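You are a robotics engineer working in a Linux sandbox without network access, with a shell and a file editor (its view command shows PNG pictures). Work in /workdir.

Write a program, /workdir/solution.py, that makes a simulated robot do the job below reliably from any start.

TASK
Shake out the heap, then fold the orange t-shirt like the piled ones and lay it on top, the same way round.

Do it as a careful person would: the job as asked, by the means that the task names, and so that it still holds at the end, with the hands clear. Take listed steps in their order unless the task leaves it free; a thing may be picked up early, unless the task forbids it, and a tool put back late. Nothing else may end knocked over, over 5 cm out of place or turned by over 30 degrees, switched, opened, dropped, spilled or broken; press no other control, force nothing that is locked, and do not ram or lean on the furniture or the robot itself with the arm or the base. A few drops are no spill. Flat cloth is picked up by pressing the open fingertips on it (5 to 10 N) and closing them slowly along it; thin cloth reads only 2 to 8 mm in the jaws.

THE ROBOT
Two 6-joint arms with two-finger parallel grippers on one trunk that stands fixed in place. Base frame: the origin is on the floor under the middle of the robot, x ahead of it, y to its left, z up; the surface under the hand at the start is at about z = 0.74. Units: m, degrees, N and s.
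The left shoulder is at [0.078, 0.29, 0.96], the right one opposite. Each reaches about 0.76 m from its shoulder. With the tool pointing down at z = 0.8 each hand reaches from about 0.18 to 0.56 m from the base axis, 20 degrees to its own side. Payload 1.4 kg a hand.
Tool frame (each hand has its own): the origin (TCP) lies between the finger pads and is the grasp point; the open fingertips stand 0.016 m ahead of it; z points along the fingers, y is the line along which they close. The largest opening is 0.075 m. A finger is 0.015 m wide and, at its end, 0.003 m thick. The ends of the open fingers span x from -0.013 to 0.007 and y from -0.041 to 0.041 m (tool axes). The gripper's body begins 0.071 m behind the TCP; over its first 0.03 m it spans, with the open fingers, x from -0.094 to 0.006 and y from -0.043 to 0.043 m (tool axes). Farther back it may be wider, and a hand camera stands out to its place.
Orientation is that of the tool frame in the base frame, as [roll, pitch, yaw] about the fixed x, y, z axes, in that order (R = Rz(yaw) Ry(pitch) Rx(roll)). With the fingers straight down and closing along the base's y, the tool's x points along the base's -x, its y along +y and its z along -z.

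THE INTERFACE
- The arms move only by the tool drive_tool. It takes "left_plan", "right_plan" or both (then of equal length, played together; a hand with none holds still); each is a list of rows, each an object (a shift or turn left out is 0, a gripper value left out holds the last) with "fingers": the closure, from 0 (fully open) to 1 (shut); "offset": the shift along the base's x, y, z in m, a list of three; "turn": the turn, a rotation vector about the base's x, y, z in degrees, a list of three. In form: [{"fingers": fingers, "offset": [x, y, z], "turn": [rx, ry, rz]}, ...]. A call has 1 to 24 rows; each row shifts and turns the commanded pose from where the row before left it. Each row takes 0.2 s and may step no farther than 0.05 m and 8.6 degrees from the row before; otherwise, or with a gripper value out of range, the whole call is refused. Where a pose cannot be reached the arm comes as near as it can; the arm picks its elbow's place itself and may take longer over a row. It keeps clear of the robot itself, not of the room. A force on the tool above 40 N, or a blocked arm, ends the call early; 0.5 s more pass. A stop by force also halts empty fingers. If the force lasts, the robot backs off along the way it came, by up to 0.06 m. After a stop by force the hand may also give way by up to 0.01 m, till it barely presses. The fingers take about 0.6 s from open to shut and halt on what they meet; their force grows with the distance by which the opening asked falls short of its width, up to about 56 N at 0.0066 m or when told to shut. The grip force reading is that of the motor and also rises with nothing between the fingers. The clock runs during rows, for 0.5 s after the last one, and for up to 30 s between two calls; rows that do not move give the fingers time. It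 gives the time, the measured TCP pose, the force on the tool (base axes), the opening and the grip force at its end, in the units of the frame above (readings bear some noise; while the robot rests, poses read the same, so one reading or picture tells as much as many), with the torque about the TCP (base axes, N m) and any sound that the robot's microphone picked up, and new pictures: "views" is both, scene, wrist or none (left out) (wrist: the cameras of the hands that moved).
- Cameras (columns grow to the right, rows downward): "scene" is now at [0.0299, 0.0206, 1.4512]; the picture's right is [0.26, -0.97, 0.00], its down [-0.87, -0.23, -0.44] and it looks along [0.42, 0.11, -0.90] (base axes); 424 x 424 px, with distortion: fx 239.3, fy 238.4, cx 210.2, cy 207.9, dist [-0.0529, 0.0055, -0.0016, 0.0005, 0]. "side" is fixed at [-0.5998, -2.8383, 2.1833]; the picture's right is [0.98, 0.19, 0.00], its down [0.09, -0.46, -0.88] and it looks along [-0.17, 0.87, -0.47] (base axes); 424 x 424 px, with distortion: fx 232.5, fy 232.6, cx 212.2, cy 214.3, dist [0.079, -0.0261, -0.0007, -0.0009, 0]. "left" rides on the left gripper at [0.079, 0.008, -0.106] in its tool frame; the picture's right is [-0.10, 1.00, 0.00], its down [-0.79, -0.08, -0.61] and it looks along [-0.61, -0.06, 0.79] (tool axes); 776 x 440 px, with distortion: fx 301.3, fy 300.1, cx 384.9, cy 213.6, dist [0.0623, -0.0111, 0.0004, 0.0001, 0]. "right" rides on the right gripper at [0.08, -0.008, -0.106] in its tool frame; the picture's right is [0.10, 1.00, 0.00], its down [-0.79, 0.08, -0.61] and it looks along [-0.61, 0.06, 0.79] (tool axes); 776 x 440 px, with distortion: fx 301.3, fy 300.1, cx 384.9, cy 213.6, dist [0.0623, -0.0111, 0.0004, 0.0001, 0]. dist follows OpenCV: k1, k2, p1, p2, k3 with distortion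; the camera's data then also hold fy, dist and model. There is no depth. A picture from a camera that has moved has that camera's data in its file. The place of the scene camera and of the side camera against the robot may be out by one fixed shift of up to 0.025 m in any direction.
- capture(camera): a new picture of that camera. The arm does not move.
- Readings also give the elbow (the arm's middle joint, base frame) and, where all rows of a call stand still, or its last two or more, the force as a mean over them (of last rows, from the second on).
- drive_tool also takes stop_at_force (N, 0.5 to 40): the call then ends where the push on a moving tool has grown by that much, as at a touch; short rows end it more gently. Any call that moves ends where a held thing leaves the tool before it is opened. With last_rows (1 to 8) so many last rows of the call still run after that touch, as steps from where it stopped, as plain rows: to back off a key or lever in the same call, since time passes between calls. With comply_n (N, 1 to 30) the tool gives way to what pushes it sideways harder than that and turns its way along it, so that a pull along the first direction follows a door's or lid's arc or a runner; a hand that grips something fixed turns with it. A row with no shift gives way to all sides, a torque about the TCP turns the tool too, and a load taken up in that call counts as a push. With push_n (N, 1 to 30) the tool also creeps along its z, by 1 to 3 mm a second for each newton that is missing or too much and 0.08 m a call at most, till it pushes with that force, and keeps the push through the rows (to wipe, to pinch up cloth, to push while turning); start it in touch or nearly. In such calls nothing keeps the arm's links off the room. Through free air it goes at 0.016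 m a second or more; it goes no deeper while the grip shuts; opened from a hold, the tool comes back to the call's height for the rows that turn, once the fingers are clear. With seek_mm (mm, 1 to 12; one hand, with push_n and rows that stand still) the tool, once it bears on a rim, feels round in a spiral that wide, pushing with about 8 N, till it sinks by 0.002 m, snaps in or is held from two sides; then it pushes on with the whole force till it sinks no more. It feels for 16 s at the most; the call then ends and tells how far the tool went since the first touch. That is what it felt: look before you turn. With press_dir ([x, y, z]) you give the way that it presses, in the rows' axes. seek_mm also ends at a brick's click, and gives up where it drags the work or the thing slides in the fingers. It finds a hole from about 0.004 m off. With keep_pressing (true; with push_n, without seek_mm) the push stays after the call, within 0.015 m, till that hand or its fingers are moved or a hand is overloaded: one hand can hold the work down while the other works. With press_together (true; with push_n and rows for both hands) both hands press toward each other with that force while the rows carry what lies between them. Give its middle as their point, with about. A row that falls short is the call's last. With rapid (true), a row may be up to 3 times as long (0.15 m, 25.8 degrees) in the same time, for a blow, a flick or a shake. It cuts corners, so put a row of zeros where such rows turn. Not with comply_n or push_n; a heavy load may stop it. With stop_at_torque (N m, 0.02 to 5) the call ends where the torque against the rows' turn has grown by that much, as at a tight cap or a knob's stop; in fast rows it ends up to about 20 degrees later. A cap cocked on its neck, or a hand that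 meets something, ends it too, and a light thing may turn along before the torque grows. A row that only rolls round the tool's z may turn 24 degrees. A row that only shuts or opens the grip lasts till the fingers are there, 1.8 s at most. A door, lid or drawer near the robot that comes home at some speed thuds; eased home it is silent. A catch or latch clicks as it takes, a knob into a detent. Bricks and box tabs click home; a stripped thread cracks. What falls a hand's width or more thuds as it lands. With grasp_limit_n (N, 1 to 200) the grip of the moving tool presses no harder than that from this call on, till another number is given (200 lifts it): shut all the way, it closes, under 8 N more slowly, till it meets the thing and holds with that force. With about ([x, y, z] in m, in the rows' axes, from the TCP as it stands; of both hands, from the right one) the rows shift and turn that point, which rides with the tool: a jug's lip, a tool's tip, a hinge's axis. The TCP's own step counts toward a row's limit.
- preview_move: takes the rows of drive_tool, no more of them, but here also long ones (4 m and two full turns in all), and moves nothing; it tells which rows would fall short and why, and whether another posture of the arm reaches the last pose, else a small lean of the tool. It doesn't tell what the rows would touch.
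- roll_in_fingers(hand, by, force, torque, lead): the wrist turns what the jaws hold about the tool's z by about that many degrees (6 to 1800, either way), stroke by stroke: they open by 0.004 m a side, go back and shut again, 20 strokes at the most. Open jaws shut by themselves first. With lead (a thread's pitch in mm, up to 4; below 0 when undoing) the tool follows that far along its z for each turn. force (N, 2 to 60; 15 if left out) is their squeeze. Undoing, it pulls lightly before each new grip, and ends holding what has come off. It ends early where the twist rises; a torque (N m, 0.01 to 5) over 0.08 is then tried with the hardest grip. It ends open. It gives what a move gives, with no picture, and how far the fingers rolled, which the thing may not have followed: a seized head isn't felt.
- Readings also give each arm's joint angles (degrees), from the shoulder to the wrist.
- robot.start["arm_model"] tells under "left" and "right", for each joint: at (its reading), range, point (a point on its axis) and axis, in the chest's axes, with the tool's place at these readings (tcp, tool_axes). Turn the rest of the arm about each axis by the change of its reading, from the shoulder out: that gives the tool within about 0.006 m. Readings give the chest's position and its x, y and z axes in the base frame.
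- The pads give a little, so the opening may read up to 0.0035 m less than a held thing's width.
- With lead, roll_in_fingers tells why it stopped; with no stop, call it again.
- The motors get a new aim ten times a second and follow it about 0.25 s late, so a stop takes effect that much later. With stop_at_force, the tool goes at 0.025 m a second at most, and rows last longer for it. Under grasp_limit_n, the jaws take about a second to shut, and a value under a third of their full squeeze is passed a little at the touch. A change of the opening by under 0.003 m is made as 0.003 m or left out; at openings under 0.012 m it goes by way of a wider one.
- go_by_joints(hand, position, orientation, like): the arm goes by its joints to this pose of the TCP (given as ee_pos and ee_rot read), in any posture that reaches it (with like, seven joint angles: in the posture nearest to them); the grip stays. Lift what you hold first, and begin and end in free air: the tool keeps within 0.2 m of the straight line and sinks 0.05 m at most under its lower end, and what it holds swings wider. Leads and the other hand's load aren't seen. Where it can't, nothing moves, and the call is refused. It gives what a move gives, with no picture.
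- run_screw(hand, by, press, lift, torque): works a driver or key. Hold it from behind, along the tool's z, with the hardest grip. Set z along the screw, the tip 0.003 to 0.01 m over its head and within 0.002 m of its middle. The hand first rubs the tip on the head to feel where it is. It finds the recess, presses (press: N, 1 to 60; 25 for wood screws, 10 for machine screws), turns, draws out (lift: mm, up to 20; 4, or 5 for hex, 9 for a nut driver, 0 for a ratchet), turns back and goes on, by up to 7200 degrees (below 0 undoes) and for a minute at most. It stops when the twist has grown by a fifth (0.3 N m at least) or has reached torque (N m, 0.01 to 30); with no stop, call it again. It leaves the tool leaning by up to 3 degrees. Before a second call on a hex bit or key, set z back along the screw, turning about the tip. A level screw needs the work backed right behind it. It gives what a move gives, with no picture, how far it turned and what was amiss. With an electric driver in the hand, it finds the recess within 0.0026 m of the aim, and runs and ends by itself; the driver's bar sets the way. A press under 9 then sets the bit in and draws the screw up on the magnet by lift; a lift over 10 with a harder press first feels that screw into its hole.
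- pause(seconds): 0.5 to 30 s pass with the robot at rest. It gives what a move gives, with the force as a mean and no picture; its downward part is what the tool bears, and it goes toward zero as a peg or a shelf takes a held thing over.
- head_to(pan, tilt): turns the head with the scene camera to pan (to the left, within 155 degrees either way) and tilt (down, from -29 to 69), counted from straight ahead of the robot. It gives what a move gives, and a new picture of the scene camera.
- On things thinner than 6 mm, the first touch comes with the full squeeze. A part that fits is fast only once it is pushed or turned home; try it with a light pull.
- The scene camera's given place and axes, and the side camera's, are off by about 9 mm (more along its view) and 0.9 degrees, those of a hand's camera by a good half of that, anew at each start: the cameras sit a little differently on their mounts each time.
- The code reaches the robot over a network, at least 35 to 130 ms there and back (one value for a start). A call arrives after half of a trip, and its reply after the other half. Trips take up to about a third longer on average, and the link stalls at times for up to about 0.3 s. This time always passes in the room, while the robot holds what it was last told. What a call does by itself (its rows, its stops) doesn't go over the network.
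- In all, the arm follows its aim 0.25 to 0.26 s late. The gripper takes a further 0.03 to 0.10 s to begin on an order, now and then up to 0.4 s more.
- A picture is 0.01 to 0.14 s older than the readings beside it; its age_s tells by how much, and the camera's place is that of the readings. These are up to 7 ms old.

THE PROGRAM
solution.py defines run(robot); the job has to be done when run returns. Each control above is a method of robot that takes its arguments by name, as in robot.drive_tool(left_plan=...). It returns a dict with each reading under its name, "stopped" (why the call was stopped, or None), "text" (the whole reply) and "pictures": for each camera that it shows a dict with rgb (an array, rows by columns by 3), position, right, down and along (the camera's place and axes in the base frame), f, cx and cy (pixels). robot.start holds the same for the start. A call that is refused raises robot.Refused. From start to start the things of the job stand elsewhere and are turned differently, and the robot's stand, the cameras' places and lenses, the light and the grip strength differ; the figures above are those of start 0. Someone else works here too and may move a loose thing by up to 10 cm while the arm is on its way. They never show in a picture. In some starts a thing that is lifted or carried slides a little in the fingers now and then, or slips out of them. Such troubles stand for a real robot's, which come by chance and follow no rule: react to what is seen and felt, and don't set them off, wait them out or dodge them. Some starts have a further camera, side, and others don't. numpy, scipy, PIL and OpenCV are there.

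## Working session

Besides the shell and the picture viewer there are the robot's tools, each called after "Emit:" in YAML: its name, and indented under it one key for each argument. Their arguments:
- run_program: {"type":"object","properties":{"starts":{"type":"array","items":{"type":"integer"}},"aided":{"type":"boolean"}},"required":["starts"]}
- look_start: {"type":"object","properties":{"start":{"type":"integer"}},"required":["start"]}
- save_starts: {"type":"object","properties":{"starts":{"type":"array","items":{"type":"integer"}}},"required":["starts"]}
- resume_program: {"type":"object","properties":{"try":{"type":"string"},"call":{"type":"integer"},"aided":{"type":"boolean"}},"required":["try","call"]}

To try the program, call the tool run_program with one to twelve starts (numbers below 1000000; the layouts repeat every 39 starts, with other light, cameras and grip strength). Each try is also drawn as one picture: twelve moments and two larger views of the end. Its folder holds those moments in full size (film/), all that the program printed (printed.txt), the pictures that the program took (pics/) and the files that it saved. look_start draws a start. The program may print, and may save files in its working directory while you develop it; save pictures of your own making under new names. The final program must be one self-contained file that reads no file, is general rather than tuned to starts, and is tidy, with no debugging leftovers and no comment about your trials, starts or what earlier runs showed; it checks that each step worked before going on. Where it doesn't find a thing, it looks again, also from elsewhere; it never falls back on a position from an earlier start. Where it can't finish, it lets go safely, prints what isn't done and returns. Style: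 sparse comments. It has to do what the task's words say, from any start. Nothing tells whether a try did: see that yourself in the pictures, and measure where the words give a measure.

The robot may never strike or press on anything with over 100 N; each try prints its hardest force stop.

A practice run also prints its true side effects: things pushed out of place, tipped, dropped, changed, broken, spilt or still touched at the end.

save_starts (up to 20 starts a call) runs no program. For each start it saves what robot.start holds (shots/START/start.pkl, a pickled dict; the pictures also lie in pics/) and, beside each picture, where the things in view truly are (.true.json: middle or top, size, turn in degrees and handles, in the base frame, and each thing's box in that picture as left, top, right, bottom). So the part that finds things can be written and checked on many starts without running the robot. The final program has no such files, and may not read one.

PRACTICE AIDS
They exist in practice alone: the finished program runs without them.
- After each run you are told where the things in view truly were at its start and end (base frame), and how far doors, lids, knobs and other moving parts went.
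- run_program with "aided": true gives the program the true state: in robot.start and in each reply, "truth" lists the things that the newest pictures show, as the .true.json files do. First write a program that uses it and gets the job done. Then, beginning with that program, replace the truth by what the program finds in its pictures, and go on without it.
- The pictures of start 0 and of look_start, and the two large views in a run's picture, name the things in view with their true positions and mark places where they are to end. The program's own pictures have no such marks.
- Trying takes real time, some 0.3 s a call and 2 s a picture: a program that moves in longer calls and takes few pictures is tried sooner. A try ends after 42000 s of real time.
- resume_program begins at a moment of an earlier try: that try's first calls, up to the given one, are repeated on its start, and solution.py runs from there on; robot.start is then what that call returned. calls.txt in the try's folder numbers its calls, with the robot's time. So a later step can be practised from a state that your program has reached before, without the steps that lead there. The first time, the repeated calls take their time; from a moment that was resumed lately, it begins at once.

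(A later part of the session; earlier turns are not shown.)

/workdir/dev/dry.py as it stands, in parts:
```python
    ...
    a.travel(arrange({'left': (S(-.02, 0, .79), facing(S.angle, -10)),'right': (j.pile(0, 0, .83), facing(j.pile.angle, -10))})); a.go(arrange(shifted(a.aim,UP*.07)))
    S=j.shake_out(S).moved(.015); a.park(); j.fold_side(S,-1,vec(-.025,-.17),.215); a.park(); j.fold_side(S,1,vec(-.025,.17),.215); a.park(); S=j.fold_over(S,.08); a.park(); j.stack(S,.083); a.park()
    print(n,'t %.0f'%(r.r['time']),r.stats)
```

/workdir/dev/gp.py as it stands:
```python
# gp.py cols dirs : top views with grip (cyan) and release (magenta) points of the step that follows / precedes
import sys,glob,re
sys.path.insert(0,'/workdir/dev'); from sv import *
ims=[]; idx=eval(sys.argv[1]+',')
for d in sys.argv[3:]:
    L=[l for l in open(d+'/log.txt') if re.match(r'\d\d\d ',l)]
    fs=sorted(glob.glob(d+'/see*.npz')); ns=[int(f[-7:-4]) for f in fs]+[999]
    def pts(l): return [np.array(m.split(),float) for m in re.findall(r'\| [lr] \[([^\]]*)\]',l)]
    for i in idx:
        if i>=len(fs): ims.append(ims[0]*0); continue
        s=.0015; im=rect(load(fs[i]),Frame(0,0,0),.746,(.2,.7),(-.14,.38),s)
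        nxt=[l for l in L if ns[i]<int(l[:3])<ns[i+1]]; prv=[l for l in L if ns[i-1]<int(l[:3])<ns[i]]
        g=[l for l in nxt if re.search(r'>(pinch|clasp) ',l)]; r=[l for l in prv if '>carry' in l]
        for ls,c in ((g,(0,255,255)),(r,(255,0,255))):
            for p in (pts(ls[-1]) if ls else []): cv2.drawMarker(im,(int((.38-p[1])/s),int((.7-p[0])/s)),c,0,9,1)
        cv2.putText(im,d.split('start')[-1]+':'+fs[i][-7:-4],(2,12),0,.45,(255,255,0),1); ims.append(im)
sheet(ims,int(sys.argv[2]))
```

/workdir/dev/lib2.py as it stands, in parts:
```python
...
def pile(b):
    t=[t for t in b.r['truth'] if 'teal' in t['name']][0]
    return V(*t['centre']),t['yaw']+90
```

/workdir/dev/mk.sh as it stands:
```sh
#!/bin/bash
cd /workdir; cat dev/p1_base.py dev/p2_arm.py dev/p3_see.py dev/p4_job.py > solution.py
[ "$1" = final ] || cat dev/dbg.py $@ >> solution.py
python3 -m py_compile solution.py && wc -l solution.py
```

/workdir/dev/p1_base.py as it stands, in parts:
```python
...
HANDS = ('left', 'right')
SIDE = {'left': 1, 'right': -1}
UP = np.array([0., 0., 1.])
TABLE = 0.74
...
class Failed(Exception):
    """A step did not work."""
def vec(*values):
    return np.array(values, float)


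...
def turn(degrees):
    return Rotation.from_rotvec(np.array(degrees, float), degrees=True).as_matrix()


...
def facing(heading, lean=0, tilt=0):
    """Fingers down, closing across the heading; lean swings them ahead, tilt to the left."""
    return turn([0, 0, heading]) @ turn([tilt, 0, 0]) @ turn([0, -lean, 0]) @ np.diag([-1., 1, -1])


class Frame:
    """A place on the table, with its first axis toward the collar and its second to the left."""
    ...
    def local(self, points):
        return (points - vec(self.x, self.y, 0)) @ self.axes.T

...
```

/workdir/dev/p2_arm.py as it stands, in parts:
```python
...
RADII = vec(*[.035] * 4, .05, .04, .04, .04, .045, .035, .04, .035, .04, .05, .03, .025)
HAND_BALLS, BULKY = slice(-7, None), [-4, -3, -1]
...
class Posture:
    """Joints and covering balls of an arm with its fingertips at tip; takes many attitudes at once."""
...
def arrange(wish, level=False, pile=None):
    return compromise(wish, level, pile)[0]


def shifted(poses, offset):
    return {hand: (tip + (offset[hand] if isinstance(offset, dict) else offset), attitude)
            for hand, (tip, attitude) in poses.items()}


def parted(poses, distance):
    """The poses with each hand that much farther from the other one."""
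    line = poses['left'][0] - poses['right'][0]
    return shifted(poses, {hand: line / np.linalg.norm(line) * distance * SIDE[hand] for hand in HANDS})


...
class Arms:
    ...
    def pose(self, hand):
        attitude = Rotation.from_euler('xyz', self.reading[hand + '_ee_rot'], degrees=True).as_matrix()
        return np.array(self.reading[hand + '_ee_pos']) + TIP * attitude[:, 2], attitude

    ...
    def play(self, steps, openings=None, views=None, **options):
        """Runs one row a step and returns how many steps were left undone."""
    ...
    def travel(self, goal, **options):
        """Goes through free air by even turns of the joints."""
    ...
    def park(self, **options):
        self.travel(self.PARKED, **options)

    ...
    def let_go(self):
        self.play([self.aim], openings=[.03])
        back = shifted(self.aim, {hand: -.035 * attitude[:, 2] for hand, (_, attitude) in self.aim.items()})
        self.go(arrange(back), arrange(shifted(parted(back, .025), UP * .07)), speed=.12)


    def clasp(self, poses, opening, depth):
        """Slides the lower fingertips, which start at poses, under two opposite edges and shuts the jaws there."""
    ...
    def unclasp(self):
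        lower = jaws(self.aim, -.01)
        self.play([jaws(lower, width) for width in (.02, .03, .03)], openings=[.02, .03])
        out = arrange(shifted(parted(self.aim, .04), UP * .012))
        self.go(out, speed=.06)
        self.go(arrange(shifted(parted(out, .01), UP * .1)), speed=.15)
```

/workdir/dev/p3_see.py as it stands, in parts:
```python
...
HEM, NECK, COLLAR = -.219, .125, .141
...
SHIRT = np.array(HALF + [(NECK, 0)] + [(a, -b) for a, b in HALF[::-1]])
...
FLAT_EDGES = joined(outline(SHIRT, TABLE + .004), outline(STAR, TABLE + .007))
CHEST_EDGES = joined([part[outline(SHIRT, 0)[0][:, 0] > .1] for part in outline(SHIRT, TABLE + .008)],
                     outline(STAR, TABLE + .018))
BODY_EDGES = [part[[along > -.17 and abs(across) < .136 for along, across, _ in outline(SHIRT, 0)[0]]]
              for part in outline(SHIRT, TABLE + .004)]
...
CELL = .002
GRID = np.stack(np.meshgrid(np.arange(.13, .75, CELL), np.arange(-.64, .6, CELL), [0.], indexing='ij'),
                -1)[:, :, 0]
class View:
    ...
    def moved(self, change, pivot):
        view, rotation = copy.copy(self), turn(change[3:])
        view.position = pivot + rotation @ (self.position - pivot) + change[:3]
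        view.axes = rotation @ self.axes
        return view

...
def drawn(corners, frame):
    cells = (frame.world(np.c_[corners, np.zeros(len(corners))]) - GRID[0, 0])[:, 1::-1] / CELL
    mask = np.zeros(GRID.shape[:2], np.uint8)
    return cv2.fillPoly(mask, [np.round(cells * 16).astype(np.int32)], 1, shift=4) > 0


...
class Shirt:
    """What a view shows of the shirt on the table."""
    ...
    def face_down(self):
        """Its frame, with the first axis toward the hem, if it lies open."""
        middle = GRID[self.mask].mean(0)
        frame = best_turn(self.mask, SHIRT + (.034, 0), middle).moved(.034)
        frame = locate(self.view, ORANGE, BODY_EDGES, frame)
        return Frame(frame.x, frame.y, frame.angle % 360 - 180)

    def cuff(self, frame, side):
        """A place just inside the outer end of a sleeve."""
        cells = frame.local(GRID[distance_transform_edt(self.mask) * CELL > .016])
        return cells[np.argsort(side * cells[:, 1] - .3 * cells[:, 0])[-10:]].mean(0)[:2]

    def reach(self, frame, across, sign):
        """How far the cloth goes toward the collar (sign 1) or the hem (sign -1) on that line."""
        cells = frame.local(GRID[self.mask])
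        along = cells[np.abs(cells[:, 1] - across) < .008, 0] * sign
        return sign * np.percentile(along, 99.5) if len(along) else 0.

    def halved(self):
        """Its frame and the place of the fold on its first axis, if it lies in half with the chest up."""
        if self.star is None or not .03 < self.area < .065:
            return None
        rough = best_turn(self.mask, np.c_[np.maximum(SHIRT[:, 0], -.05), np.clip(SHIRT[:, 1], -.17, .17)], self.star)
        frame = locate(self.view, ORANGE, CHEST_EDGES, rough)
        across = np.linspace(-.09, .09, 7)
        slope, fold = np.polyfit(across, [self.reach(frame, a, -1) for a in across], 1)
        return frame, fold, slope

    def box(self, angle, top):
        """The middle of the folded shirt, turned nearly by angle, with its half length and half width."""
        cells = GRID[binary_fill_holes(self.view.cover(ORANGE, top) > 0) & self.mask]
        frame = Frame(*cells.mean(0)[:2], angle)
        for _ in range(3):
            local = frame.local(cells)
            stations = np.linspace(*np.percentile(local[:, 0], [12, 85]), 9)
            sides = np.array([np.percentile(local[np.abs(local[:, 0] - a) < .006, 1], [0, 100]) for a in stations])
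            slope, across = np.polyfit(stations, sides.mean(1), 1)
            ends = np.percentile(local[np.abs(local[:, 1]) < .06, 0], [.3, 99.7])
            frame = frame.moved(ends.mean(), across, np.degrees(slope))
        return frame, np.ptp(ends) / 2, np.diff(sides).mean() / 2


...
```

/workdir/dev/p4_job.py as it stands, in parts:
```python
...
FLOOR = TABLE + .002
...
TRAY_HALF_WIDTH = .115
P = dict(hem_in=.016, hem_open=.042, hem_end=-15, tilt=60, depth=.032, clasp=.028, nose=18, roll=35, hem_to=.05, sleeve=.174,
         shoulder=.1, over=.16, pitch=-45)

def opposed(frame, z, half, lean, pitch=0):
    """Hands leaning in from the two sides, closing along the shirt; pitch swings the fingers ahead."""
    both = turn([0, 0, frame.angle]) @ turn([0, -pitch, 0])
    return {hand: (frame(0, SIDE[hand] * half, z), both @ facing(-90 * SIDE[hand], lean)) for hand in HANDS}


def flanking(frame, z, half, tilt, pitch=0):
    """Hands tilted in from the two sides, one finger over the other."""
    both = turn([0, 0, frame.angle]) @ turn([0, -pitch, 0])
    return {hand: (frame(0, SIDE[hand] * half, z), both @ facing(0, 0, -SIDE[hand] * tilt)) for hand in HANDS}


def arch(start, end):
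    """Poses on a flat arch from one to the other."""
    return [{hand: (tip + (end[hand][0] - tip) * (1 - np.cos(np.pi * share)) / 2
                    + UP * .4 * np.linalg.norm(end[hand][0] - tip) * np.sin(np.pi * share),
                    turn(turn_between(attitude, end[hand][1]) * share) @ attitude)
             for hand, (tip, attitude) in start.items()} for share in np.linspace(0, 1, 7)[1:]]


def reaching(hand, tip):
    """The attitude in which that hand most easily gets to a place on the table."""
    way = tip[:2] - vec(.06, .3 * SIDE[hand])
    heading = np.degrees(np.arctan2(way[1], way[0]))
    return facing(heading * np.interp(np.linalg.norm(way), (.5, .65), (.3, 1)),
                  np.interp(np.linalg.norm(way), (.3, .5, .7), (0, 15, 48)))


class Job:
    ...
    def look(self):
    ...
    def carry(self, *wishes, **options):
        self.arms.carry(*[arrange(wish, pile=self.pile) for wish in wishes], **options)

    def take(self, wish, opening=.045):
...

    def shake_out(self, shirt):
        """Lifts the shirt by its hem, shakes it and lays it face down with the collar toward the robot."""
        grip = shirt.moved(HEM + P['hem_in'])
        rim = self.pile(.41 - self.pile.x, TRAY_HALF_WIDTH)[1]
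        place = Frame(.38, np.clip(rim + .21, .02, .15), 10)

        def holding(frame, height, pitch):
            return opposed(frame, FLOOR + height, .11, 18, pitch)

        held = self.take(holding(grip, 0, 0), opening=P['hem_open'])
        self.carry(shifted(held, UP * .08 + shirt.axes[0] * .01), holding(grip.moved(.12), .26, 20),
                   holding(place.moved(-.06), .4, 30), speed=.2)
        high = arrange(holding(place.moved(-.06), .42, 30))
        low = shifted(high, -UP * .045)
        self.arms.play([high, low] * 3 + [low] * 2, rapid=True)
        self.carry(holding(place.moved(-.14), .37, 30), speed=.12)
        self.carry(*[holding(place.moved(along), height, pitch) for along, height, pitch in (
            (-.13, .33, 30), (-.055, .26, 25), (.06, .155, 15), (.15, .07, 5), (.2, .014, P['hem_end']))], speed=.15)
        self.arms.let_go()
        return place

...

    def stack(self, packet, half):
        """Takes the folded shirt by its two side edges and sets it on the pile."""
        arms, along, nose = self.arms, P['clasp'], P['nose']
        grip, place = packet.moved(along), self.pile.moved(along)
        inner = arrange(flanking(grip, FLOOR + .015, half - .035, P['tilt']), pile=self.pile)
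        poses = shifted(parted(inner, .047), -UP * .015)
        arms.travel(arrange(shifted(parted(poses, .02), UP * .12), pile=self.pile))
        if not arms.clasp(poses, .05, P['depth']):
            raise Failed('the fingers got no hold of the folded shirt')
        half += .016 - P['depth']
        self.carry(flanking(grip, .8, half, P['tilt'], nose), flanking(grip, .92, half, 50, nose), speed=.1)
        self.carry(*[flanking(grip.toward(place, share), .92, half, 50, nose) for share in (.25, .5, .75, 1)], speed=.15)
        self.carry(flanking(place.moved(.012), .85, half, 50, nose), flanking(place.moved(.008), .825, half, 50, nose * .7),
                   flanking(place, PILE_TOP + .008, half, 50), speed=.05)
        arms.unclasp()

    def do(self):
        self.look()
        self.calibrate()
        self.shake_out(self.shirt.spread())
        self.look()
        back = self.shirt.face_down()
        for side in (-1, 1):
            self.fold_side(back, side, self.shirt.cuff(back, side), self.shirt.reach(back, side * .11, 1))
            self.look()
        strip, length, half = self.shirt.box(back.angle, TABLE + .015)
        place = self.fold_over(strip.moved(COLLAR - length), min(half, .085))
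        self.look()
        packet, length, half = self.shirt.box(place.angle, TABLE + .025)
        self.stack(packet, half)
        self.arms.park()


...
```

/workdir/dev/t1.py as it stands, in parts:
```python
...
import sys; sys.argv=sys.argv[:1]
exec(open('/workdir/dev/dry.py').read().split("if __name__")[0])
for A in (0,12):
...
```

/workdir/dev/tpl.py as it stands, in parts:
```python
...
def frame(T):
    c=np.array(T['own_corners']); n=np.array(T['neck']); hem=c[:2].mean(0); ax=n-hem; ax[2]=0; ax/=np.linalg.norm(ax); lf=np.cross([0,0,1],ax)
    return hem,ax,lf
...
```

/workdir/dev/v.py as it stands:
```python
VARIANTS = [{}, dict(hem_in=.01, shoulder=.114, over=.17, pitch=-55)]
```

```bash
cd /workdir && cat > /tmp/r.py <<'E'
import sys; sys.path.insert(0,'/workdir/dev'); sys.argv=['x']
from dry import *
def info(h,p,A):
    a=Posture(h,p,A); ab=(a.balls[BULKY,2]-RADII[BULKY]-.74).min()
    tr=(np.hypot(np.maximum(a.balls[-7:,0]-.162,0),np.maximum(a.balls[-7:,2]-.855,0))-RADII[-7:]).min()
    return 'j%s sl %.0f ab %.0f tr %.0f'%(a.joints[3:].round().astype(int),a.slack,ab*1e3,tr*1e3)
for y0 in (.085,.135):
  for x,z,half,ts in ((.31,.755,.09,(0,)),(.45,.86,.06,(70,)),(.54,.767,.06,(130,180)),(.59,.767,.06,(130,180))):
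    for t in ts:
      for tilt in (50,60):
        print(y0,x,t,tilt,end=' ')
        for hd in (0,10,20,30):
            p,A=flanking(Frame(x,y0,5),z,half,tilt)['right']; A=turn([0,0,-hd])@A@turn([0,0,t+180])
            print('|',hd,info('right',p,A),end=' ')
        print()
print('left')
for y0 in (.085,.135):
  for x,z,half,ts in ((.31,.755,.09,(0,)),(.54,.767,.06,(115,130)),(.59,.767,.06,(115,130))):
    for t in ts:
      for tilt in (45,60):
        print(y0,x,t,tilt,end=' ')
        for hd in (-10,0,10):
            p,A=flanking(Frame(x,y0,5),z,half,tilt)['left']; A=turn([0,0,hd])@A@turn([0,0,-t])
            print('|',hd,info('left',p,A),end=' ')
        print()
E
python3 /tmp/r.py
```

```text
0.085 0.31 0 50 | 0 j[ -28   42 -139] sl -27 ab 36 tr 63 | 10 j[ -43   34 -124] sl -12 ab 36 tr 49 | 20 j[ -54   23 -111] sl 1 ab 36 tr 36 | 30 j[ -60   12 -100] sl 11 ab 36 tr 25 
0.085 0.31 0 60 | 0 j[ -45   51 -136] sl -24 ab 20 tr 64 | 10 j[ -66   41 -121] sl -9 ab 20 tr 48 | 20 j[ -79   29 -108] sl 4 ab 20 tr 33 | 30 j[-86  14 -98] sl -3 ab 20 tr 20 
0.085 0.45 70 50 | 0 j[ 29  45 -76] sl 25 ab 116 tr 252 | 10 j[ 15  39 -63] sl 31 ab 116 tr 244 | 20 j[  5  31 -51] sl 39 ab 116 tr 235 | 30 j[ -2  23 -41] sl 47 ab 116 tr 228 
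0.085 0.45 70 60 | 0 j[ 16  54 -73] sl 16 ab 91 tr 250 | 10 j[ -1  47 -58] sl 23 ab 91 tr 238 | 20 j[-13  38 -47] sl 32 ab 91 tr 227 | 30 j[-21  28 -38] sl 42 ab 91 tr 217 
0.085 0.54 130 50 | 0 j[ 59  47 -25] sl -21 ab 33 tr 319 | 10 j[ 30  43 -11] sl 22 ab 33 tr 295 | 20 j[14 37  0] sl 33 ab 33 tr 274 | 30 j[ 2 30 11] sl 40 ab 33 tr 255 
0.085 0.54 130 60 | 0 j[ 42  57 -23] sl 4 ab 10 tr 319 | 10 j[13 52 -7] sl 18 ab 10 tr 295 | 20 j[-5 45  5] sl 25 ab 10 tr 273 | 30 j[-18  36  15] sl 34 ab 10 tr 254 
0.085 0.54 180 50 | 0 j[59 48 22] sl -33 ab 48 tr 287 | 10 j[32 44 35] sl 16 ab 48 tr 270 | 20 j[13 39 47] sl 31 ab 48 tr 257 | 30 j[-1 32 58] sl 38 ab 48 tr 246 
0.085 0.54 180 60 | 0 j[52 58 24] sl -24 ab 32 tr 288 | 10 j[16 53 40] sl 17 ab 32 tr 269 | 20 j[-5 46 53] sl 24 ab 32 tr 254 | 30 j[-20  38  63] sl 32 ab 32 tr 241 
0.085 0.59 130 50 | 0 j[ 61  48 -27] sl -69 ab 33 tr 369 | 10 j[ 51  44 -14] sl -37 ab 33 tr 345 | 20 j[32 38 -2] sl 5 ab 33 tr 324 | 30 j[15 32  9] sl 25 ab 33 tr 305 
0.085 0.59 130 60 | 0 j[ 55  58 -25] sl -59 ab 10 tr 369 | 10 j[41 53 -9] sl -19 ab 10 tr 345 | 20 j[ 9 46  3] sl 24 ab 10 tr 323 | 30 j[-6 38 14] sl 32 ab 10 tr 304 
0.085 0.59 180 50 | 0 j[61 48 19] sl -82 ab 48 tr 337 | 10 j[51 45 33] sl -45 ab 48 tr 320 | 20 j[32 40 46] sl 1 ab 48 tr 307 | 30 j[12 33 57] sl 27 ab 48 tr 296 
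0.085 0.59 180 60 | 0 j[55 58 22] sl -75 ab 32 tr 338 | 10 j[40 54 38] sl -31 ab 32 tr 319 | 20 j[11 47 51] sl 18 ab 32 tr 304 | 30 j[-8 39 62] sl 31 ab 32 tr 291 
0.135 0.31 0 50 | 0 j[ -30   38 -131] sl -19 ab 36 tr 63 | 10 j[ -42   29 -117] sl -5 ab 36 tr 49 | 20 j[ -50   18 -106] sl 6 ab 36 tr 36 | 30 j[-53   7 -96] sl 16 ab 36 tr 25 
0.135 0.31 0 60 | 0 j[ -49   46 -127] sl -15 ab 20 tr 64 | 10 j[ -64   35 -114] sl -2 ab 20 tr 48 | 20 j[ -73   22 -103] sl 9 ab 20 tr 33 | 30 j[-76   8 -95] sl 7 ab 20 tr 20 
0.135 0.45 70 50 | 0 j[ 27  42 -69] sl 28 ab 116 tr 252 | 10 j[ 14  36 -57] sl 34 ab 116 tr 244 | 20 j[  6  28 -46] sl 42 ab 116 tr 235 | 30 j[  0  19 -37] sl 51 ab 116 tr 228 
0.135 0.45 70 60 | 0 j[ 11  51 -66] sl 19 ab 91 tr 250 | 10 j[ -4  43 -53] sl 27 ab 91 tr 238 | 20 j[-14  33 -42] sl 37 ab 91 tr 227 | 30 j[-20  23 -34] sl 47 ab 91 tr 217 
0.135 0.54 130 50 | 0 j[ 55  45 -19] sl -36 ab 33 tr 319 | 10 j[33 41 -6] sl 8 ab 33 tr 295 | 20 j[16 34  5] sl 28 ab 33 tr 274 | 30 j[ 4 27 15] sl 40 ab 33 tr 255 
0.135 0.54 130 60 | 0 j[ 46  55 -15] sl -20 ab 10 tr 319 | 10 j[13 49 -1] sl 21 ab 10 tr 295 | 20 j[-4 41 10] sl 29 ab 10 tr 273 | 30 j[-16  32  19] sl 38 ab 10 tr 254 
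0.135 0.54 180 50 | 0 j[54 46 28] sl -45 ab 48 tr 287 | 10 j[35 42 41] sl 2 ab 48 tr 270 | 20 j[14 36 53] sl 28 ab 48 tr 257 | 30 j[ 0 29 63] sl 41 ab 48 tr 246 
0.135 0.54 180 60 | 0 j[45 56 32] sl -34 ab 32 tr 288 | 10 j[15 50 46] sl 18 ab 32 tr 269 | 20 j[-5 43 58] sl 27 ab 32 tr 254 | 30 j[-19  34  67] sl 36 ab 32 tr 241 
0.135 0.59 130 50 | 0 j[ 57  46 -21] sl -83 ab 33 tr 369 | 10 j[47 42 -8] sl -52 ab 33 tr 345 | 20 j[39 36  3] sl -24 ab 33 tr 324 | 30 j[19 28 13] sl 12 ab 33 tr 305 
0.135 0.59 130 60 | 0 j[ 48  56 -18] sl -69 ab 10 tr 369 | 10 j[36 50 -3] sl -32 ab 10 tr 345 | 20 j[12 42  8] sl 12 ab 10 tr 323 | 30 j[-4 34 17] sl 30 ab 10 tr 304 
0.135 0.59 180 50 | 0 j[56 47 26] sl -94 ab 48 tr 337 | 10 j[47 43 39] sl -57 ab 48 tr 320 | 20 j[38 37 50] sl -25 ab 48 tr 307 | 30 j[15 30 61] sl 16 ab 48 tr 296 
0.135 0.59 180 60 | 0 j[48 57 29] sl -83 ab 32 tr 338 | 10 j[35 51 44] sl -42 ab 32 tr 319 | 20 j[13 44 56] sl 6 ab 32 tr 304 | 30 j[-6 36 66] sl 29 ab 32 tr 291 
left
0.085 0.31 0 45 | -10 j[ 22 -45   7] sl 25 ab 43 tr 43 | 0 j[  9 -45  -5] sl 25 ab 43 tr 28 | 10 j[ -5 -44 -17] sl 21 ab 43 tr 16 
0.085 0.31 0 60 | -10 j[ 30 -58  20] sl 12 ab 20 tr 45 | 0 j[ 10 -60   5] sl 10 ab 20 tr 26 | 10 j[-13 -59 -12] sl 11 ab 20 tr 11 
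0.085 0.54 115 45 | -10 j[  51  -45 -107] sl 5 ab 23 tr 311 | 0 j[  32  -45 -122] sl -10 ab 23 tr 292 | 10 j[  13  -43 -137] sl -25 ab 23 tr 274 
0.085 0.54 115 60 | -10 j[  58  -59 -100] sl 11 ab -7 tr 312 | 0 j[  27  -60 -120] sl -8 ab -7 tr 291 | 10 j[  -2  -57 -140] sl -28 ab -7 tr 272 
0.085 0.54 130 45 | -10 j[  48  -45 -123] sl -11 ab 28 tr 300 | 0 j[  29  -45 -138] sl -26 ab 28 tr 282 | 10 j[  11  -43 -153] sl -41 ab 28 tr 265 
0.085 0.54 130 60 | -10 j[  55  -59 -115] sl -3 ab -1 tr 301 | 0 j[  25  -60 -136] sl -24 ab -1 tr 281 | 10 j[  -4  -57 -157] sl -45 ab -1 tr 262 
0.085 0.59 115 45 | -10 j[  68  -45 -107] sl 5 ab 23 tr 361 | 0 j[  43  -45 -122] sl -10 ab 23 tr 342 | 10 j[  23  -43 -137] sl -25 ab 23 tr 324 
0.085 0.59 115 60 | -10 j[  82  -59 -100] sl -23 ab -7 tr 362 | 0 j[  39  -60 -120] sl -8 ab -7 tr 341 | 10 j[   8  -57 -141] sl -29 ab -7 tr 322 
0.085 0.59 130 45 | -10 j[  63  -45 -123] sl -11 ab 28 tr 350 | 0 j[  40  -45 -138] sl -26 ab 28 tr 332 | 10 j[  21  -43 -153] sl -41 ab 28 tr 315 
0.085 0.59 130 60 | -10 j[  75  -59 -115] sl -3 ab -1 tr 351 | 0 j[  36  -60 -136] sl -24 ab -1 tr 331 | 10 j[   6  -57 -157] sl -45 ab -1 tr 312 
0.135 0.31 0 45 | -10 j[ 33 -43  20] sl 27 ab 43 tr 43 | 0 j[ 22 -45   9] sl 25 ab 43 tr 28 | 10 j[  9 -45  -2] sl 25 ab 43 tr 16 
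0.135 0.31 0 60 | -10 j[ 46 -55  36] sl 15 ab 20 tr 45 | 0 j[ 31 -58  24] sl 12 ab 20 tr 26 | 10 j[ 13 -60  10] sl 10 ab 20 tr 11 
0.135 0.54 115 45 | -10 j[ 59 -44 -99] sl 13 ab 23 tr 311 | 0 j[  40  -45 -113] sl -1 ab 23 tr 292 | 10 j[  22  -44 -128] sl -16 ab 23 tr 274 
0.135 0.54 115 60 | -10 j[ 72 -57 -89] sl 11 ab -7 tr 312 | 0 j[  43  -60 -107] sl 5 ab -7 tr 291 | 10 j[  13  -59 -128] sl -16 ab -7 tr 272 
0.135 0.54 130 45 | -10 j[  57  -44 -114] sl -2 ab 28 tr 300 | 0 j[  38  -45 -129] sl -17 ab 28 tr 282 | 10 j[  20  -44 -144] sl -32 ab 28 tr 265 
0.135 0.54 130 60 | -10 j[  69  -57 -104] sl 8 ab -1 tr 301 | 0 j[  40  -60 -122] sl -10 ab -1 tr 281 | 10 j[  11  -59 -144] sl -32 ab -1 tr 262 
0.135 0.59 115 45 | -10 j[  85  -44 -100] sl -17 ab 23 tr 361 | 0 j[  52  -45 -114] sl -2 ab 23 tr 342 | 10 j[  31  -44 -129] sl -17 ab 23 tr 324 
0.135 0.59 115 60 | -10 j[ 90 -58 -90] sl -38 ab -7 tr 362 | 0 j[  54  -60 -109] sl 3 ab -7 tr 341 | 10 j[  22  -59 -129] sl -17 ab -7 tr 322 
0.135 0.59 130 45 | -10 j[  73  -44 -115] sl -3 ab 28 tr 350 | 0 j[  49  -45 -130] sl -18 ab 28 tr 332 | 10 j[  29  -44 -145] sl -33 ab 28 tr 315 
0.135 0.59 130 60 | -10 j[  91  -58 -105] sl -27 ab -1 tr 351 | 0 j[  51  -60 -124] sl -12 ab -1 tr 331 | 10 j[  19  -59 -145] sl -33 ab -1 tr 312 
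```

```bash
cd /workdir && cp dev/p4_job.py dev/p4_023.py && python3 - <<'E'
import re
s=open('dev/p3_see.py').read()
a=s.index('    def cuff(self'); b=s.index('    def reach(self')
s=s[:a]+'''    def cuff(self, frame, side, inset):
        """A place that far inside the middle of a sleeve's end."""
        cells = frame.local(GRID[self.mask])[:, :2]
        sleeve = cells[(side * cells[:, 1] > .145) & (cells[:, 0] < .05)]
        if len(sleeve) * CELL ** 2 < .0008:
            return None
        way = sleeve.mean(0) - (-.045, side * .115)
        way /= np.linalg.norm(way)
        line = (sleeve - sleeve.mean(0)) @ vec(way, (-way[1], way[0])).T
        return sleeve.mean(0) + way * (line[np.abs(line[:, 1]) < .01, 0].max() - inset)

    def edge(self, frame, along, side):
        """How far the cloth goes to that side at this place on the first axis."""
        return self.reach(frame.moved(angle=90), -along, side)

'''+s[b:]
a=s.index('    def halved(self'); b=s.index('    def box(self')
s=s[:a]+s[b:]
a=s.index('CHEST_EDGES ='); b=s.index('BODY_EDGES =')
s=s[:a]+s[b:]
open('dev/p3_see.py','w').write(s)

s=open('dev/p4_job.py').read()
a=s.index('P = dict('); b=s.index('def opposed')
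s=s[:a]+'''P = dict(hem_in=.026, hem_open=.036, hem_end=-15, taut=.004, cup=15, tilt=60, depth=.032, clasp=.028, nose=18, roll=45,
         corner=.008, cuff=.014, open=.036, loop_hem=.012, loop_cuff=.012, shoulder=.022, over=.0, turn=135)


'''+s[b:]
a=s.index('def opposed'); b=s.index('def flanking')
s=s[:a]+'''def opposed(frame, z, half, pitch=0, toe=0):
    """Hands leaning in from the two sides, closing along the shirt; pitch and toe swing the fingers ahead."""
    both = turn([0, 0, frame.angle]) @ turn([0, -pitch, 0])
    return {hand: (frame(0, SIDE[hand] * half, z), both @ facing((toe - 90) * SIDE[hand], 18)) for hand in HANDS}


'''+s[b:]
s=s.replace('''def arch(''','''def rolled(frame, z, half, tilt, roll):
    """Flanking hands, rolled to turn an end over; the right one is upside down, to have room for that."""
    (left, upright), (right, inverted) = flanking(frame, z, half, tilt).values()
    return {'left': (left, upright @ turn([0, 0, -min(roll, 112)])),
            'right': (right, turn([0, 0, -24]) @ inverted @ turn([0, 0, roll + 180]))}


def arch(''')
a=s.index('    def shake_out(self'); b=s.index('    def stack(self')
s=s[:a]+'''    def clasp(self, wish):
        """Takes the two side edges, which lie 0.035 m outside the wished poses."""
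        arms = self.arms
        poses = shifted(parted(arrange(shifted(wish, UP * .015), pile=self.pile), .047), -UP * .015)
        arms.travel(arrange(shifted(parted(poses, .02), UP * .12), pile=self.pile))
        if not arms.clasp(poses, .05, P['depth']):
            raise Failed('the fingers got no hold of the folded shirt')

    def berth(self):
        """Where the middle of the shirt can lie with room for a hand between it and the pile."""
        rim = max(self.pile(x - self.pile.x, TRAY_HALF_WIDTH)[1] for x in (.34, .42))
        return Frame(.38, max(rim + .175, .06), 5)

    def shake_out(self, shirt):
        """Lifts the shirt by its hem, shakes it and lays it face down with the collar toward the robot."""
        grip, place = shirt.moved(HEM + P['hem_in']), self.berth().moved(0, .07)
        held = self.take(opposed(grip, FLOOR, .11), opening=P['hem_open'])
        half = np.linalg.norm(self.arms.pose('left')[0] - self.arms.pose('right')[0]) / 2 + P['taut']

        def holding(frame, height, pitch):
            return opposed(frame, FLOOR + height, half, pitch, P['cup'])

        self.carry(shifted(held, UP * .08 + shirt.axes[0] * .01), holding(grip.moved(.12), .26, 20),
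                   holding(place.moved(-.06), .4, 30), speed=.2)
        high = arrange(holding(place.moved(-.06), .42, 30))
        low = shifted(high, -UP * .045)
        self.arms.play([high, low] * 3 + [low] * 2, rapid=True)
        self.carry(holding(place.moved(-.14), .37, 20), speed=.12)
        self.carry(*[holding(place.moved(along), height, pitch) for along, height, pitch in (
            (-.13, .33, 20), (-.055, .26, 15), (.06, .155, 10), (.15, .07, 0), (.2, .014, P['hem_end']))], speed=.15)
        self.arms.let_go()
        return place

    def fold_side(self, back, side, goal):
        """Draws the shirt taut to the goal by a hem corner and a cuff, and lays that side over the back."""
        hem = self.shirt.reach(back, side * .1, 1) - .02
        cuff = self.shirt.cuff(back, side, P['cuff'])
        if cuff is None:
            raise Failed('a sleeve is hidden')
        corner = back(hem, self.shirt.edge(back, hem, side) - side * P['corner'], FLOOR)
        held = self.take({'left': (corner, facing(back.angle, 25)),
                          'right': (back(*cuff, FLOOR), reaching('right', back(*cuff)))}, opening=P['open'])
        roll = turn(goal.axes[0] * side * P['roll'])
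        taut, laid = {}, {}
        for hand, along, out, loop, rise in (('left', hem, .135 - P['corner'], P['loop_hem'], .012),
                                             ('right', cuff[0], .1925 - .85 * P['cuff'], P['loop_cuff'], .025)):
            attitude = held[hand][1]
            out -= abs(attitude[:, 1] @ back.axes[1]) * P['open'] / 2
            taut[hand] = goal(along, side * out, FLOOR + rise), attitude
            laid[hand] = goal(along, side * (.163 + loop - out), FLOOR + .018), roll @ attitude
        taut, laid = arrange(taut, pile=self.pile), arrange(laid)
        self.carry(shifted(held, UP * .012), taut, speed=.1)
        self.carry(*arch(taut, laid), speed=.1)
        self.arms.let_go()

    def fold_over(self, strip, length):
        """Carries the shoulders over on to the hem."""
        along = np.mean([self.shirt.reach(strip, across, -1) for across in (-.065, .065)]) + P['shoulder']
        right, left = (self.shirt.edge(strip, along + .005, side) for side in (-1, 1))
        grip, half = strip.moved(along, (left + right) / 2), (left - right) / 2
        self.clasp(rolled(grip, FLOOR, half - .035, P['tilt'], 0))
        half += .016 - P['depth']
        start = arrange(rolled(grip, FLOOR + .02, half, P['tilt'], 0), pile=self.pile)
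        laid = arrange(rolled(strip.moved(-along + P['over']), FLOOR + .025, half, 50, P['turn']), pile=self.pile)
        self.carry(start, *arch(start, laid), speed=.12)
        self.arms.unclasp()
        return strip.moved(length / 2)

'''+s[b:]
a=s.index("        inner = arrange(flanking(grip"); b=s.index("        half += .016 - P['depth']\n        self.carry(flanking")
s=s[:a]+"        self.clasp(flanking(grip, FLOOR, half - .035, P['tilt']))\n"+s[b:]
a=s.index("        back = self.shirt.face_down()"); b=s.index("        packet, length")
s=s[:a]+'''        back = self.shirt.face_down()
        goal = self.berth().moved(back.x - .38)
        self.fold_side(back, -1, goal)
        self.look()
        back = goal.moved(0, self.shirt.edge(goal, .12, 1) - .135)
        self.fold_side(back, 1, back.moved(0, .022))
        self.look()
        strip, length, half = self.shirt.box(back.angle, TABLE + .015)
        place = self.fold_over(strip, length)
        self.look()
'''+s[b:]
open('dev/p4_job.py','w').write(s)

s=open('dev/dry.py').read()
a=s.index("    S=j.shake_out(S)"); b=s.index("    print(n,")
s=s[:a]+'''    def shape(c,f): sh=Shirt.__new__(Shirt); sh.mask=drawn(c,f); j.shirt=sh
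    S=j.shake_out(S).moved(.02); a.park(); shape(SHIRT*(-1,1),S); G=j.berth().moved(.02); j.fold_side(S,-1,G); a.park()
    shape(SHIRT*(-1,1),G); S=G.moved(0,.022); j.fold_side(G,1,S); a.park(); shape(np.c_[-SHIRT[:,0],SHIRT[:,1].clip(-.08,.08)],S)
    S=j.fold_over(S.moved(.039),.18); a.park(); j.stack(S,.083); a.park()
'''+s[b:]
open('dev/dry.py','w').write(s)
E
sed -i "s/^SPY_VIEWS.*/SPY_VIEWS = {('fold_over', 'carry'): 'both', ('fold_over', 'clasp'): 'wrist', ('fold_side', 'carry'): 'both', ('stack', 'carry'): 'both'}/" dev/dbg.py
time python3 dev/dry.py 0 5 8 11 12 13 19
```

```text
0 t 124 {'fold_side:724>carry': {'gap': 24}}
5 t 125 {'fold_side:724>carry': {'gap': 24}}
8 t 124 {'fold_side:724>carry': {'gap': 20}, 'fold_side:712>take': {'gap': 17}, 'stack:744>clasp': {'slackl': -2}}
11 t 124 {'fold_side:724>carry': {'gap': 24}}
12 t 126 {'stack:744>clasp': {'slackl': -21}}
13 t 123 {'shake_out:688>take': {'gap': 19}, 'fold_side:724>carry': {'gap': 24}}
19 t 123 {'fold_side:724>carry': {'gap': 24}}
real	0m47.881s
user	0m41.322s
sys	0m6.705s
```

```bash
cd /workdir && echo "VARIANTS = [{}, dict(hem_in=.01, hem_open=.04, clasp=.015, nose=10)]" > dev/v.py && dev/mk.sh dev/v.py
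```

```text
844 solution.py
```

Emit:
run_program:
  starts: [0,5,8,19,43,44,51,53]
  aided: true

```text
start 0: the program ran to its end; ended at 37 s after 16 calls; force stops 0; side effects: none; picture: runs/024_start0/film.png
truly, at the start (base frame, m): orange baby t-shirt middle [0.484, 0.076, 0.742], its own corners (two of the hem, then the upper outer ends) [[0.283, 0.18, 0.742], [0.325, -0.085, 0.744], [0.602, -0.117, 0.743], [0.538, 0.296, 0.743]], the middle of its top edge [0.643, 0.1, 0.742], 100% lying open; folded teal t-shirt middle [0.426, -0.403, 0.794], turned -96.0 degrees; folded blue t-shirt middle [0.429, -0.406, 0.774], turned -96.0 degrees; folded cream t-shirt middle [0.426, -0.41, 0.754], turned -97.0 degrees; clothes tray middle [0.428, -0.403, 0.746], turned -96.0 degrees
truly, at the end (base frame, m): orange baby t-shirt middle [0.444, 0.133, 0.745], its own corners (two of the hem, then the upper outer ends) [[0.558, 0.275, 0.753], [0.582, 0.028, 0.755], [0.354, -0.012, 0.777], [0.33, 0.305, 0.751]], the middle of its top edge [0.286, 0.114, 0.745], 88% lying open; folded teal t-shirt middle [0.426, -0.403, 0.794], turned -96.0 degrees; folded blue t-shirt middle [0.429, -0.406, 0.774], turned -96.0 degrees; folded cream t-shirt middle [0.426, -0.41, 0.754], turned -97.0 degrees; clothes tray middle [0.428, -0.403, 0.746], turned -96.0 degrees
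FAILED a sleeve is hidden

start 5: the program ran to its end; ended at 151 s after 64 calls; force stops 0; side effects: none; picture: runs/024_start5/film.png
truly, at the start (base frame, m): orange baby t-shirt middle [0.421, 0.04, 0.742], its own corners (two of the hem, then the upper outer ends) [[0.236, 0.171, 0.742], [0.241, -0.098, 0.744], [0.512, -0.167, 0.743], [0.504, 0.251, 0.743]], the middle of its top edge [0.581, 0.043, 0.742], 100% lying open; folded teal t-shirt middle [0.394, -0.364, 0.794], turned -112.0 degrees; folded blue t-shirt middle [0.396, -0.371, 0.774], turned -112.0 degrees; folded cream t-shirt middle [0.392, -0.372, 0.754], turned -113.0 degrees; clothes tray middle [0.395, -0.363, 0.746], turned -112.0 degrees
truly, at the end (base frame, m): orange baby t-shirt middle [0.414, -0.378, 0.823], its own corners (two of the hem, then the upper outer ends) [[0.475, -0.292, 0.781], [0.464, -0.454, 0.787], [0.365, -0.387, 0.808], [0.379, -0.364, 0.83]], the middle of its top edge [0.4, -0.332, 0.806], 24% lying open; folded teal t-shirt middle [0.394, -0.364, 0.794], turned -112.0 degrees; folded blue t-shirt middle [0.396, -0.371, 0.774], turned -112.0 degrees; folded cream t-shirt middle [0.392, -0.372, 0.754], turned -113.0 degrees; clothes tray middle [0.395, -0.363, 0.746], turned -112.0 degrees
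 box (0.455 0.107 -12.6) 0.305 x 0.227
 box (0.461 0.089 1.1) 0.304 x 0.151
!! 43 fold_over>clasp>clasp ["right hand out of reach, approached as far as the arm can: row 5 (row 5: the arm would meet the robot's body; short by 0.003 m and 0.0 degrees)"]
 box (0.459 0.088 0.1) 0.306 x 0.155
END c [24. -5.] top 0.859 neck [-6. 32.]

start 8: the program ran to its end; ended at 99 s after 43 calls; force stops 1, the hardest at 40 N; side effects: none; picture: runs/024_start8/film.png
truly, at the start (base frame, m): orange baby t-shirt middle [0.48, 0.203, 0.742], its own corners (two of the hem, then the upper outer ends) [[0.283, 0.315, 0.742], [0.315, 0.048, 0.744], [0.592, 0.006, 0.743], [0.541, 0.421, 0.743]], the middle of its top edge [0.639, 0.223, 0.742], 100% lying open; folded teal t-shirt middle [0.404, -0.201, 0.794], turned -96.0 degrees; folded blue t-shirt middle [0.407, -0.205, 0.774], turned -96.0 degrees; folded cream t-shirt middle [0.404, -0.209, 0.754], turned -97.0 degrees; clothes tray middle [0.405, -0.201, 0.746], turned -96.0 degrees
truly, at the end (base frame, m): orange baby t-shirt middle [0.457, 0.116, 0.749], its own corners (two of the hem, then the upper outer ends) [[0.603, 0.169, 0.775], [0.584, 0.084, 0.768], [0.373, 0.127, 0.758], [0.405, 0.133, 0.774]], the middle of its top edge [0.298, 0.132, 0.742], 49% lying open; folded blue t-shirt middle [0.407, -0.205, 0.774], turned -96.0 degrees; folded cream t-shirt middle [0.404, -0.209, 0.754], turned -97.0 degrees; clothes tray middle [0.405, -0.201, 0.746], turned -96.0 degrees; folded teal t-shirt middle [0.404, -0.201, 0.794], turned -96.0 degrees; small cog tray middle [0.545, 0.42, 0.476], turned 90.0 degrees; birch play board middle [0.545, 0.12, 0.374], turned 90.0 degrees
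 box (0.451 0.138 -12.8) 0.311 x 0.236
 box (0.449 0.114 1.5) 0.307 x 0.145
!! 42 fold_over>clasp>clasp ["right hand out of reach, approached as far as the arm can: row 2 (row 2: the arm would meet the robot's body; short by 0.006 m and 2.0 degrees)"]
!! 43 fold_over>clasp>clasp ["right hand out of reach, approached as far as the arm can: row 1 (row 1: the arm would meet the robot's body; short by 0.037 m and 1.0 degrees)", 'stopped in 
FAILED the fingers got no hold of the folded shirt

start 19: the program ran to its end; ended at 102 s after 45 calls; force stops 0; side effects: baby tee is still touched; picture: runs/024_start19/film.png
truly, at the start (base frame, m): orange baby t-shirt middle [0.42, 0.123, 0.742], its own corners (two of the hem, then the upper outer ends) [[0.221, 0.229, 0.742], [0.26, -0.037, 0.744], [0.538, -0.071, 0.743], [0.477, 0.342, 0.743]], the middle of its top edge [0.58, 0.146, 0.742], 100% lying open; folded teal t-shirt middle [0.409, -0.33, 0.794], turned -102.0 degrees; folded blue t-shirt middle [0.412, -0.337, 0.774], turned -101.0 degrees; folded cream t-shirt middle [0.409, -0.34, 0.754], turned -102.0 degrees; clothes tray middle [0.41, -0.329, 0.746], turned -102.0 degrees
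truly, at the end (base frame, m): orange baby t-shirt middle [0.459, 0.086, 0.748], its own corners (two of the hem, then the upper outer ends) [[0.629, 0.152, 0.759], [0.607, -0.013, 0.752], [0.374, 0.086, 0.751], [0.4, 0.126, 0.751]], the middle of its top edge [0.299, 0.093, 0.742], 55% lying open; folded blue t-shirt middle [0.412, -0.337, 0.774], turned -101.0 degrees; clothes tray middle [0.41, -0.329, 0.746], turned -102.0 degrees; folded cream t-shirt middle [0.409, -0.34, 0.754], turned -102.0 degrees; folded teal t-shirt middle [0.409, -0.33, 0.794], turned -102.0 degrees; birch play board middle [0.545, 0.02, 0.374], turned 90.0 degrees
 box (0.458 0.082 4.6) 0.330 x 0.158
!! 45 fold_over>clasp>clasp ["right hand out of reach, approached as far as the arm can: row 4 (row 4: the arm would meet the robot's body; short by 0.003 m and 0.0 degrees)"]
FAILED the fingers got no hold of the folded shirt

start 43: the program ran to its end; ended at 151 s after 63 calls; force stops 0; side effects: none; picture: runs/024_start43/film.png
truly, at the start (base frame, m): orange baby t-shirt middle [0.443, 0.144, 0.742], its own corners (two of the hem, then the upper outer ends) [[0.224, 0.199, 0.742], [0.327, -0.049, 0.744], [0.604, -0.015, 0.743], [0.444, 0.371, 0.743]], the middle of its top edge [0.592, 0.206, 0.742], 100% lying open; folded teal t-shirt middle [0.42, -0.256, 0.794], turned -77.0 degrees; folded blue t-shirt middle [0.424, -0.249, 0.774], turned -77.0 degrees; folded cream t-shirt middle [0.422, -0.252, 0.754], turned -78.0 degrees; clothes tray middle [0.421, -0.255, 0.746], turned -77.0 degrees
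truly, at the end (base frame, m): orange baby t-shirt middle [0.428, -0.259, 0.818], its own corners (two of the hem, then the upper outer ends) [[0.526, -0.176, 0.781], [0.487, -0.287, 0.81], [0.451, -0.273, 0.817], [0.416, -0.217, 0.813]], the middle of its top edge [0.504, -0.225, 0.813], 31% lying open; folded teal t-shirt middle [0.42, -0.256, 0.794], turned -77.0 degrees
 box (0.459 0.102 -9.9) 0.322 x 0.215
 box (0.463 0.087 4.8) 0.329 x 0.138
 box (0.557 0.107 4.8) 0.157 x 0.172
END c [ 7. -5.] top 0.845 neck [89. 11.]

start 44: the program ran to its end; ended at 159 s after 64 calls; force stops 0; side effects: none; picture: runs/024_start44/film.png
truly, at the start (base frame, m): orange baby t-shirt middle [0.421, 0.04, 0.742], its own corners (two of the hem, then the upper outer ends) [[0.236, 0.171, 0.742], [0.241, -0.098, 0.744], [0.512, -0.167, 0.743], [0.504, 0.251, 0.743]], the middle of its top edge [0.581, 0.043, 0.742], 100% lying open; folded teal t-shirt middle [0.394, -0.364, 0.794], turned -112.0 degrees; folded blue t-shirt middle [0.396, -0.371, 0.774], turned -112.0 degrees; folded cream t-shirt middle [0.392, -0.372, 0.754], turned -113.0 degrees; clothes tray middle [0.395, -0.363, 0.746], turned -112.0 degrees
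truly, at the end (base frame, m): orange baby t-shirt middle [0.399, -0.363, 0.82], its own corners (two of the hem, then the upper outer ends) [[0.49, -0.335, 0.81], [0.411, -0.42, 0.816], [0.416, -0.389, 0.821], [0.406, -0.343, 0.812]], the middle of its top edge [0.482, -0.359, 0.809], 28% lying open; folded teal t-shirt middle [0.394, -0.364, 0.794], turned -112.0 degrees; folded blue t-shirt middle [0.396, -0.371, 0.774], turned -112.0 degrees; folded cream t-shirt middle [0.392, -0.372, 0.754], turned -113.0 degrees; clothes tray middle [0.395, -0.363, 0.746], turned -112.0 degrees
 box (0.471 0.096 3.5) 0.329 x 0.155
 box (0.568 0.108 6.7) 0.173 x 0.177
END c [4. 3.] top 0.851 neck [80. 38.]

start 51: the program ran to its end; ended at 104 s after 49 calls; force stops 0; side effects: none; picture: runs/024_start51/film.png
truly, at the start (base frame, m): orange baby t-shirt middle [0.427, 0.252, 0.742], its own corners (two of the hem, then the upper outer ends) [[0.304, 0.442, 0.742], [0.21, 0.19, 0.744], [0.436, 0.025, 0.743], [0.583, 0.417, 0.743]], the middle of its top edge [0.578, 0.195, 0.742], 100% lying open; folded teal t-shirt middle [0.368, -0.177, 0.794], turned -100.0 degrees; folded blue t-shirt middle [0.371, -0.183, 0.774], turned -99.0 degrees; folded cream t-shirt middle [0.368, -0.186, 0.754], turned -101.0 degrees; clothes tray middle [0.369, -0.176, 0.746], turned -100.0 degrees
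truly, at the end (base frame, m): orange baby t-shirt middle [0.439, 0.137, 0.748], its own corners (two of the hem, then the upper outer ends) [[0.55, 0.244, 0.749], [0.566, 0.102, 0.751], [0.328, 0.113, 0.752], [0.406, 0.311, 0.746]], the middle of its top edge [0.289, 0.142, 0.742], 68% lying open; folded teal t-shirt middle [0.368, -0.177, 0.794], turned -100.0 degrees; clothes tray middle [0.369, -0.176, 0.746], turned -100.0 degrees; birch play board middle [0.545, 0.17, 0.374], turned 90.0 degrees
!! 6 shake_out>take>pinch ["right hand out of reach, approached as far as the arm can: row 1 (row 1: the arm would meet the robot's body; short by 0.009 m and 0.0 degrees)"]
 box (0.448 0.160 -2.5) 0.318 x 0.221
FAILED the fingers got no hold of the shirt

start 53: the program ran to its end; ended at 26 s after 10 calls; force stops 0; side effects: baby tee is still touched; picture: runs/024_start53/film.png
truly, at the start (base frame, m): orange baby t-shirt middle [0.467, 0.064, 0.742], its own corners (two of the hem, then the upper outer ends) [[0.28, 0.192, 0.742], [0.289, -0.077, 0.744], [0.561, -0.142, 0.743], [0.547, 0.276, 0.743]], the middle of its top edge [0.627, 0.07, 0.742], 100% lying open; folded teal t-shirt middle [0.372, -0.405, 0.794], turned -64.0 degrees; folded blue t-shirt middle [0.374, -0.4, 0.774], turned -64.0 degrees; folded cream t-shirt middle [0.373, -0.403, 0.754], turned -65.0 degrees; clothes tray middle [0.373, -0.404, 0.746], turned -64.0 degrees
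truly, at the end (base frame, m): orange baby t-shirt middle [0.313, 0.131, 0.957], its own corners (two of the hem, then the upper outer ends) [[0.29, 0.246, 1.131], [0.326, 0.003, 1.133], [0.311, -0.015, 0.846], [0.285, 0.278, 0.855]], the middle of its top edge [0.295, 0.133, 0.797], 17% lying open
FAILED the shirt slipped out of the fingers
```

```bash
cd /workdir && python3 dev/gp.py 2,3,4,5 4 runs/024_start{0,5,8,19} && cp m.png m1.png && python3 dev/gp.py 2,3,4,5 4 runs/024_start{43,44,51}; tail -4 runs/024_start53/log.txt | cut -c1-200;  tail -8 runs/024_start8/log.txt | cut -c1-260
```

```text
007 shake_out>take>pinch         t=18/13 | l [0.286 0.159 0.78 ] e[ 3 -1  3] F[1 1 2] g0.0400 | r [ 0.292 -0.058  0.781] e[1 1 4] F[2 0 2] g0.0400
008 shake_out>take>pinch>press   t=20/26 | l [0.279 0.164 0.743] e[ 6 -3  8] F[-2  0 12] g0.0398 | r [ 0.285 -0.065  0.746] e[ 4  5 15] F[-2 -1 12] g0.0396
009 shake_out>take>pinch         t=23/51 | l [0.289 0.161 0.744] e[15 -6  8] F[1 0 8] g0.0020 | r [ 0.296 -0.062  0.746] e[15  8 14] F[-2 -2  9] g0.0012
010 shake_out>carry>carry        t=26/79 | l [0.304 0.236 1.135] e[ 0 -4 -7] F[ 0 -1 -4] g0.0020 | r [0.324 0.009 1.143] e[-1  0  1] F[ 0  0 -1] g0.0006
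041 fold_over>clasp>clasp>press  t=97/374 | l [0.331 0.183 0.76 ] e[0 0 5] F[-3 -1  4] g0.0499 | r [0.337 0.037 0.757] e[ 3  2 13] F[-4 -5  9] g0.0502
      T c [0.457, 0.116, 0.749] top 0.783 open 0.49 neck [0.298, 0.132, 0.742] own [[0.603, 0.168, 0.775], [0.584, 0.084, 0.768], [0.373, 0.127, 0.758], [0.405, 0.133, 0.774]] pile (0.404 -0.201 -6.0) corners [[0.292, 0.173, 0.753], [0.318, 0.05, 0.753], [0.60
042 fold_over>clasp>clasp        t=98/375 | l [0.332 0.182 0.76 ] e[-2 34  3] F[-3  0  3] g0.0502 | r [0.339 0.039 0.758] e[ -2 -38   2] F[-2 -3  5] g0.0504
   !! ["right hand out of reach, approached as far as the arm can: row 2 (row 2: the arm would meet the robot's body; short by 0.006 m and 2.0 degrees)"]
      T c [0.457, 0.116, 0.749] top 0.783 open 0.49 neck [0.298, 0.132, 0.742] own [[0.603, 0.168, 0.775], [0.584, 0.084, 0.768], [0.373, 0.127, 0.758], [0.405, 0.133, 0.774]] pile (0.404 -0.201 -6.0) corners [[0.292, 0.173, 0.753], [0.318, 0.05, 0.753], [0.60
043 fold_over>clasp>clasp        t=99/378 | l [0.34  0.168 0.758] e[ 6 11 16] F[0 1 0] g0.0432 | r [0.341 0.041 0.759] e[  5 -27  19] F[ 0  0 -1] g0.0432
   !! ["right hand out of reach, approached as far as the arm can: row 1 (row 1: the arm would meet the robot's body; short by 0.037 m and 1.0 degrees)", 'stopped in row 2 (left hand): the force on the tool passed its limit at 40 N (the readings are from after
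      T c [0.457, 0.116, 0.749] top 0.783 open 0.49 neck [0.298, 0.132, 0.742] own [[0.603, 0.169, 0.775], [0.584, 0.084, 0.768], [0.373, 0.127, 0.758], [0.405, 0.133, 0.774]] pile (0.404 -0.201 -6.0) corners [[0.292, 0.173, 0.753], [0.318, 0.05, 0.753], [0.60
```

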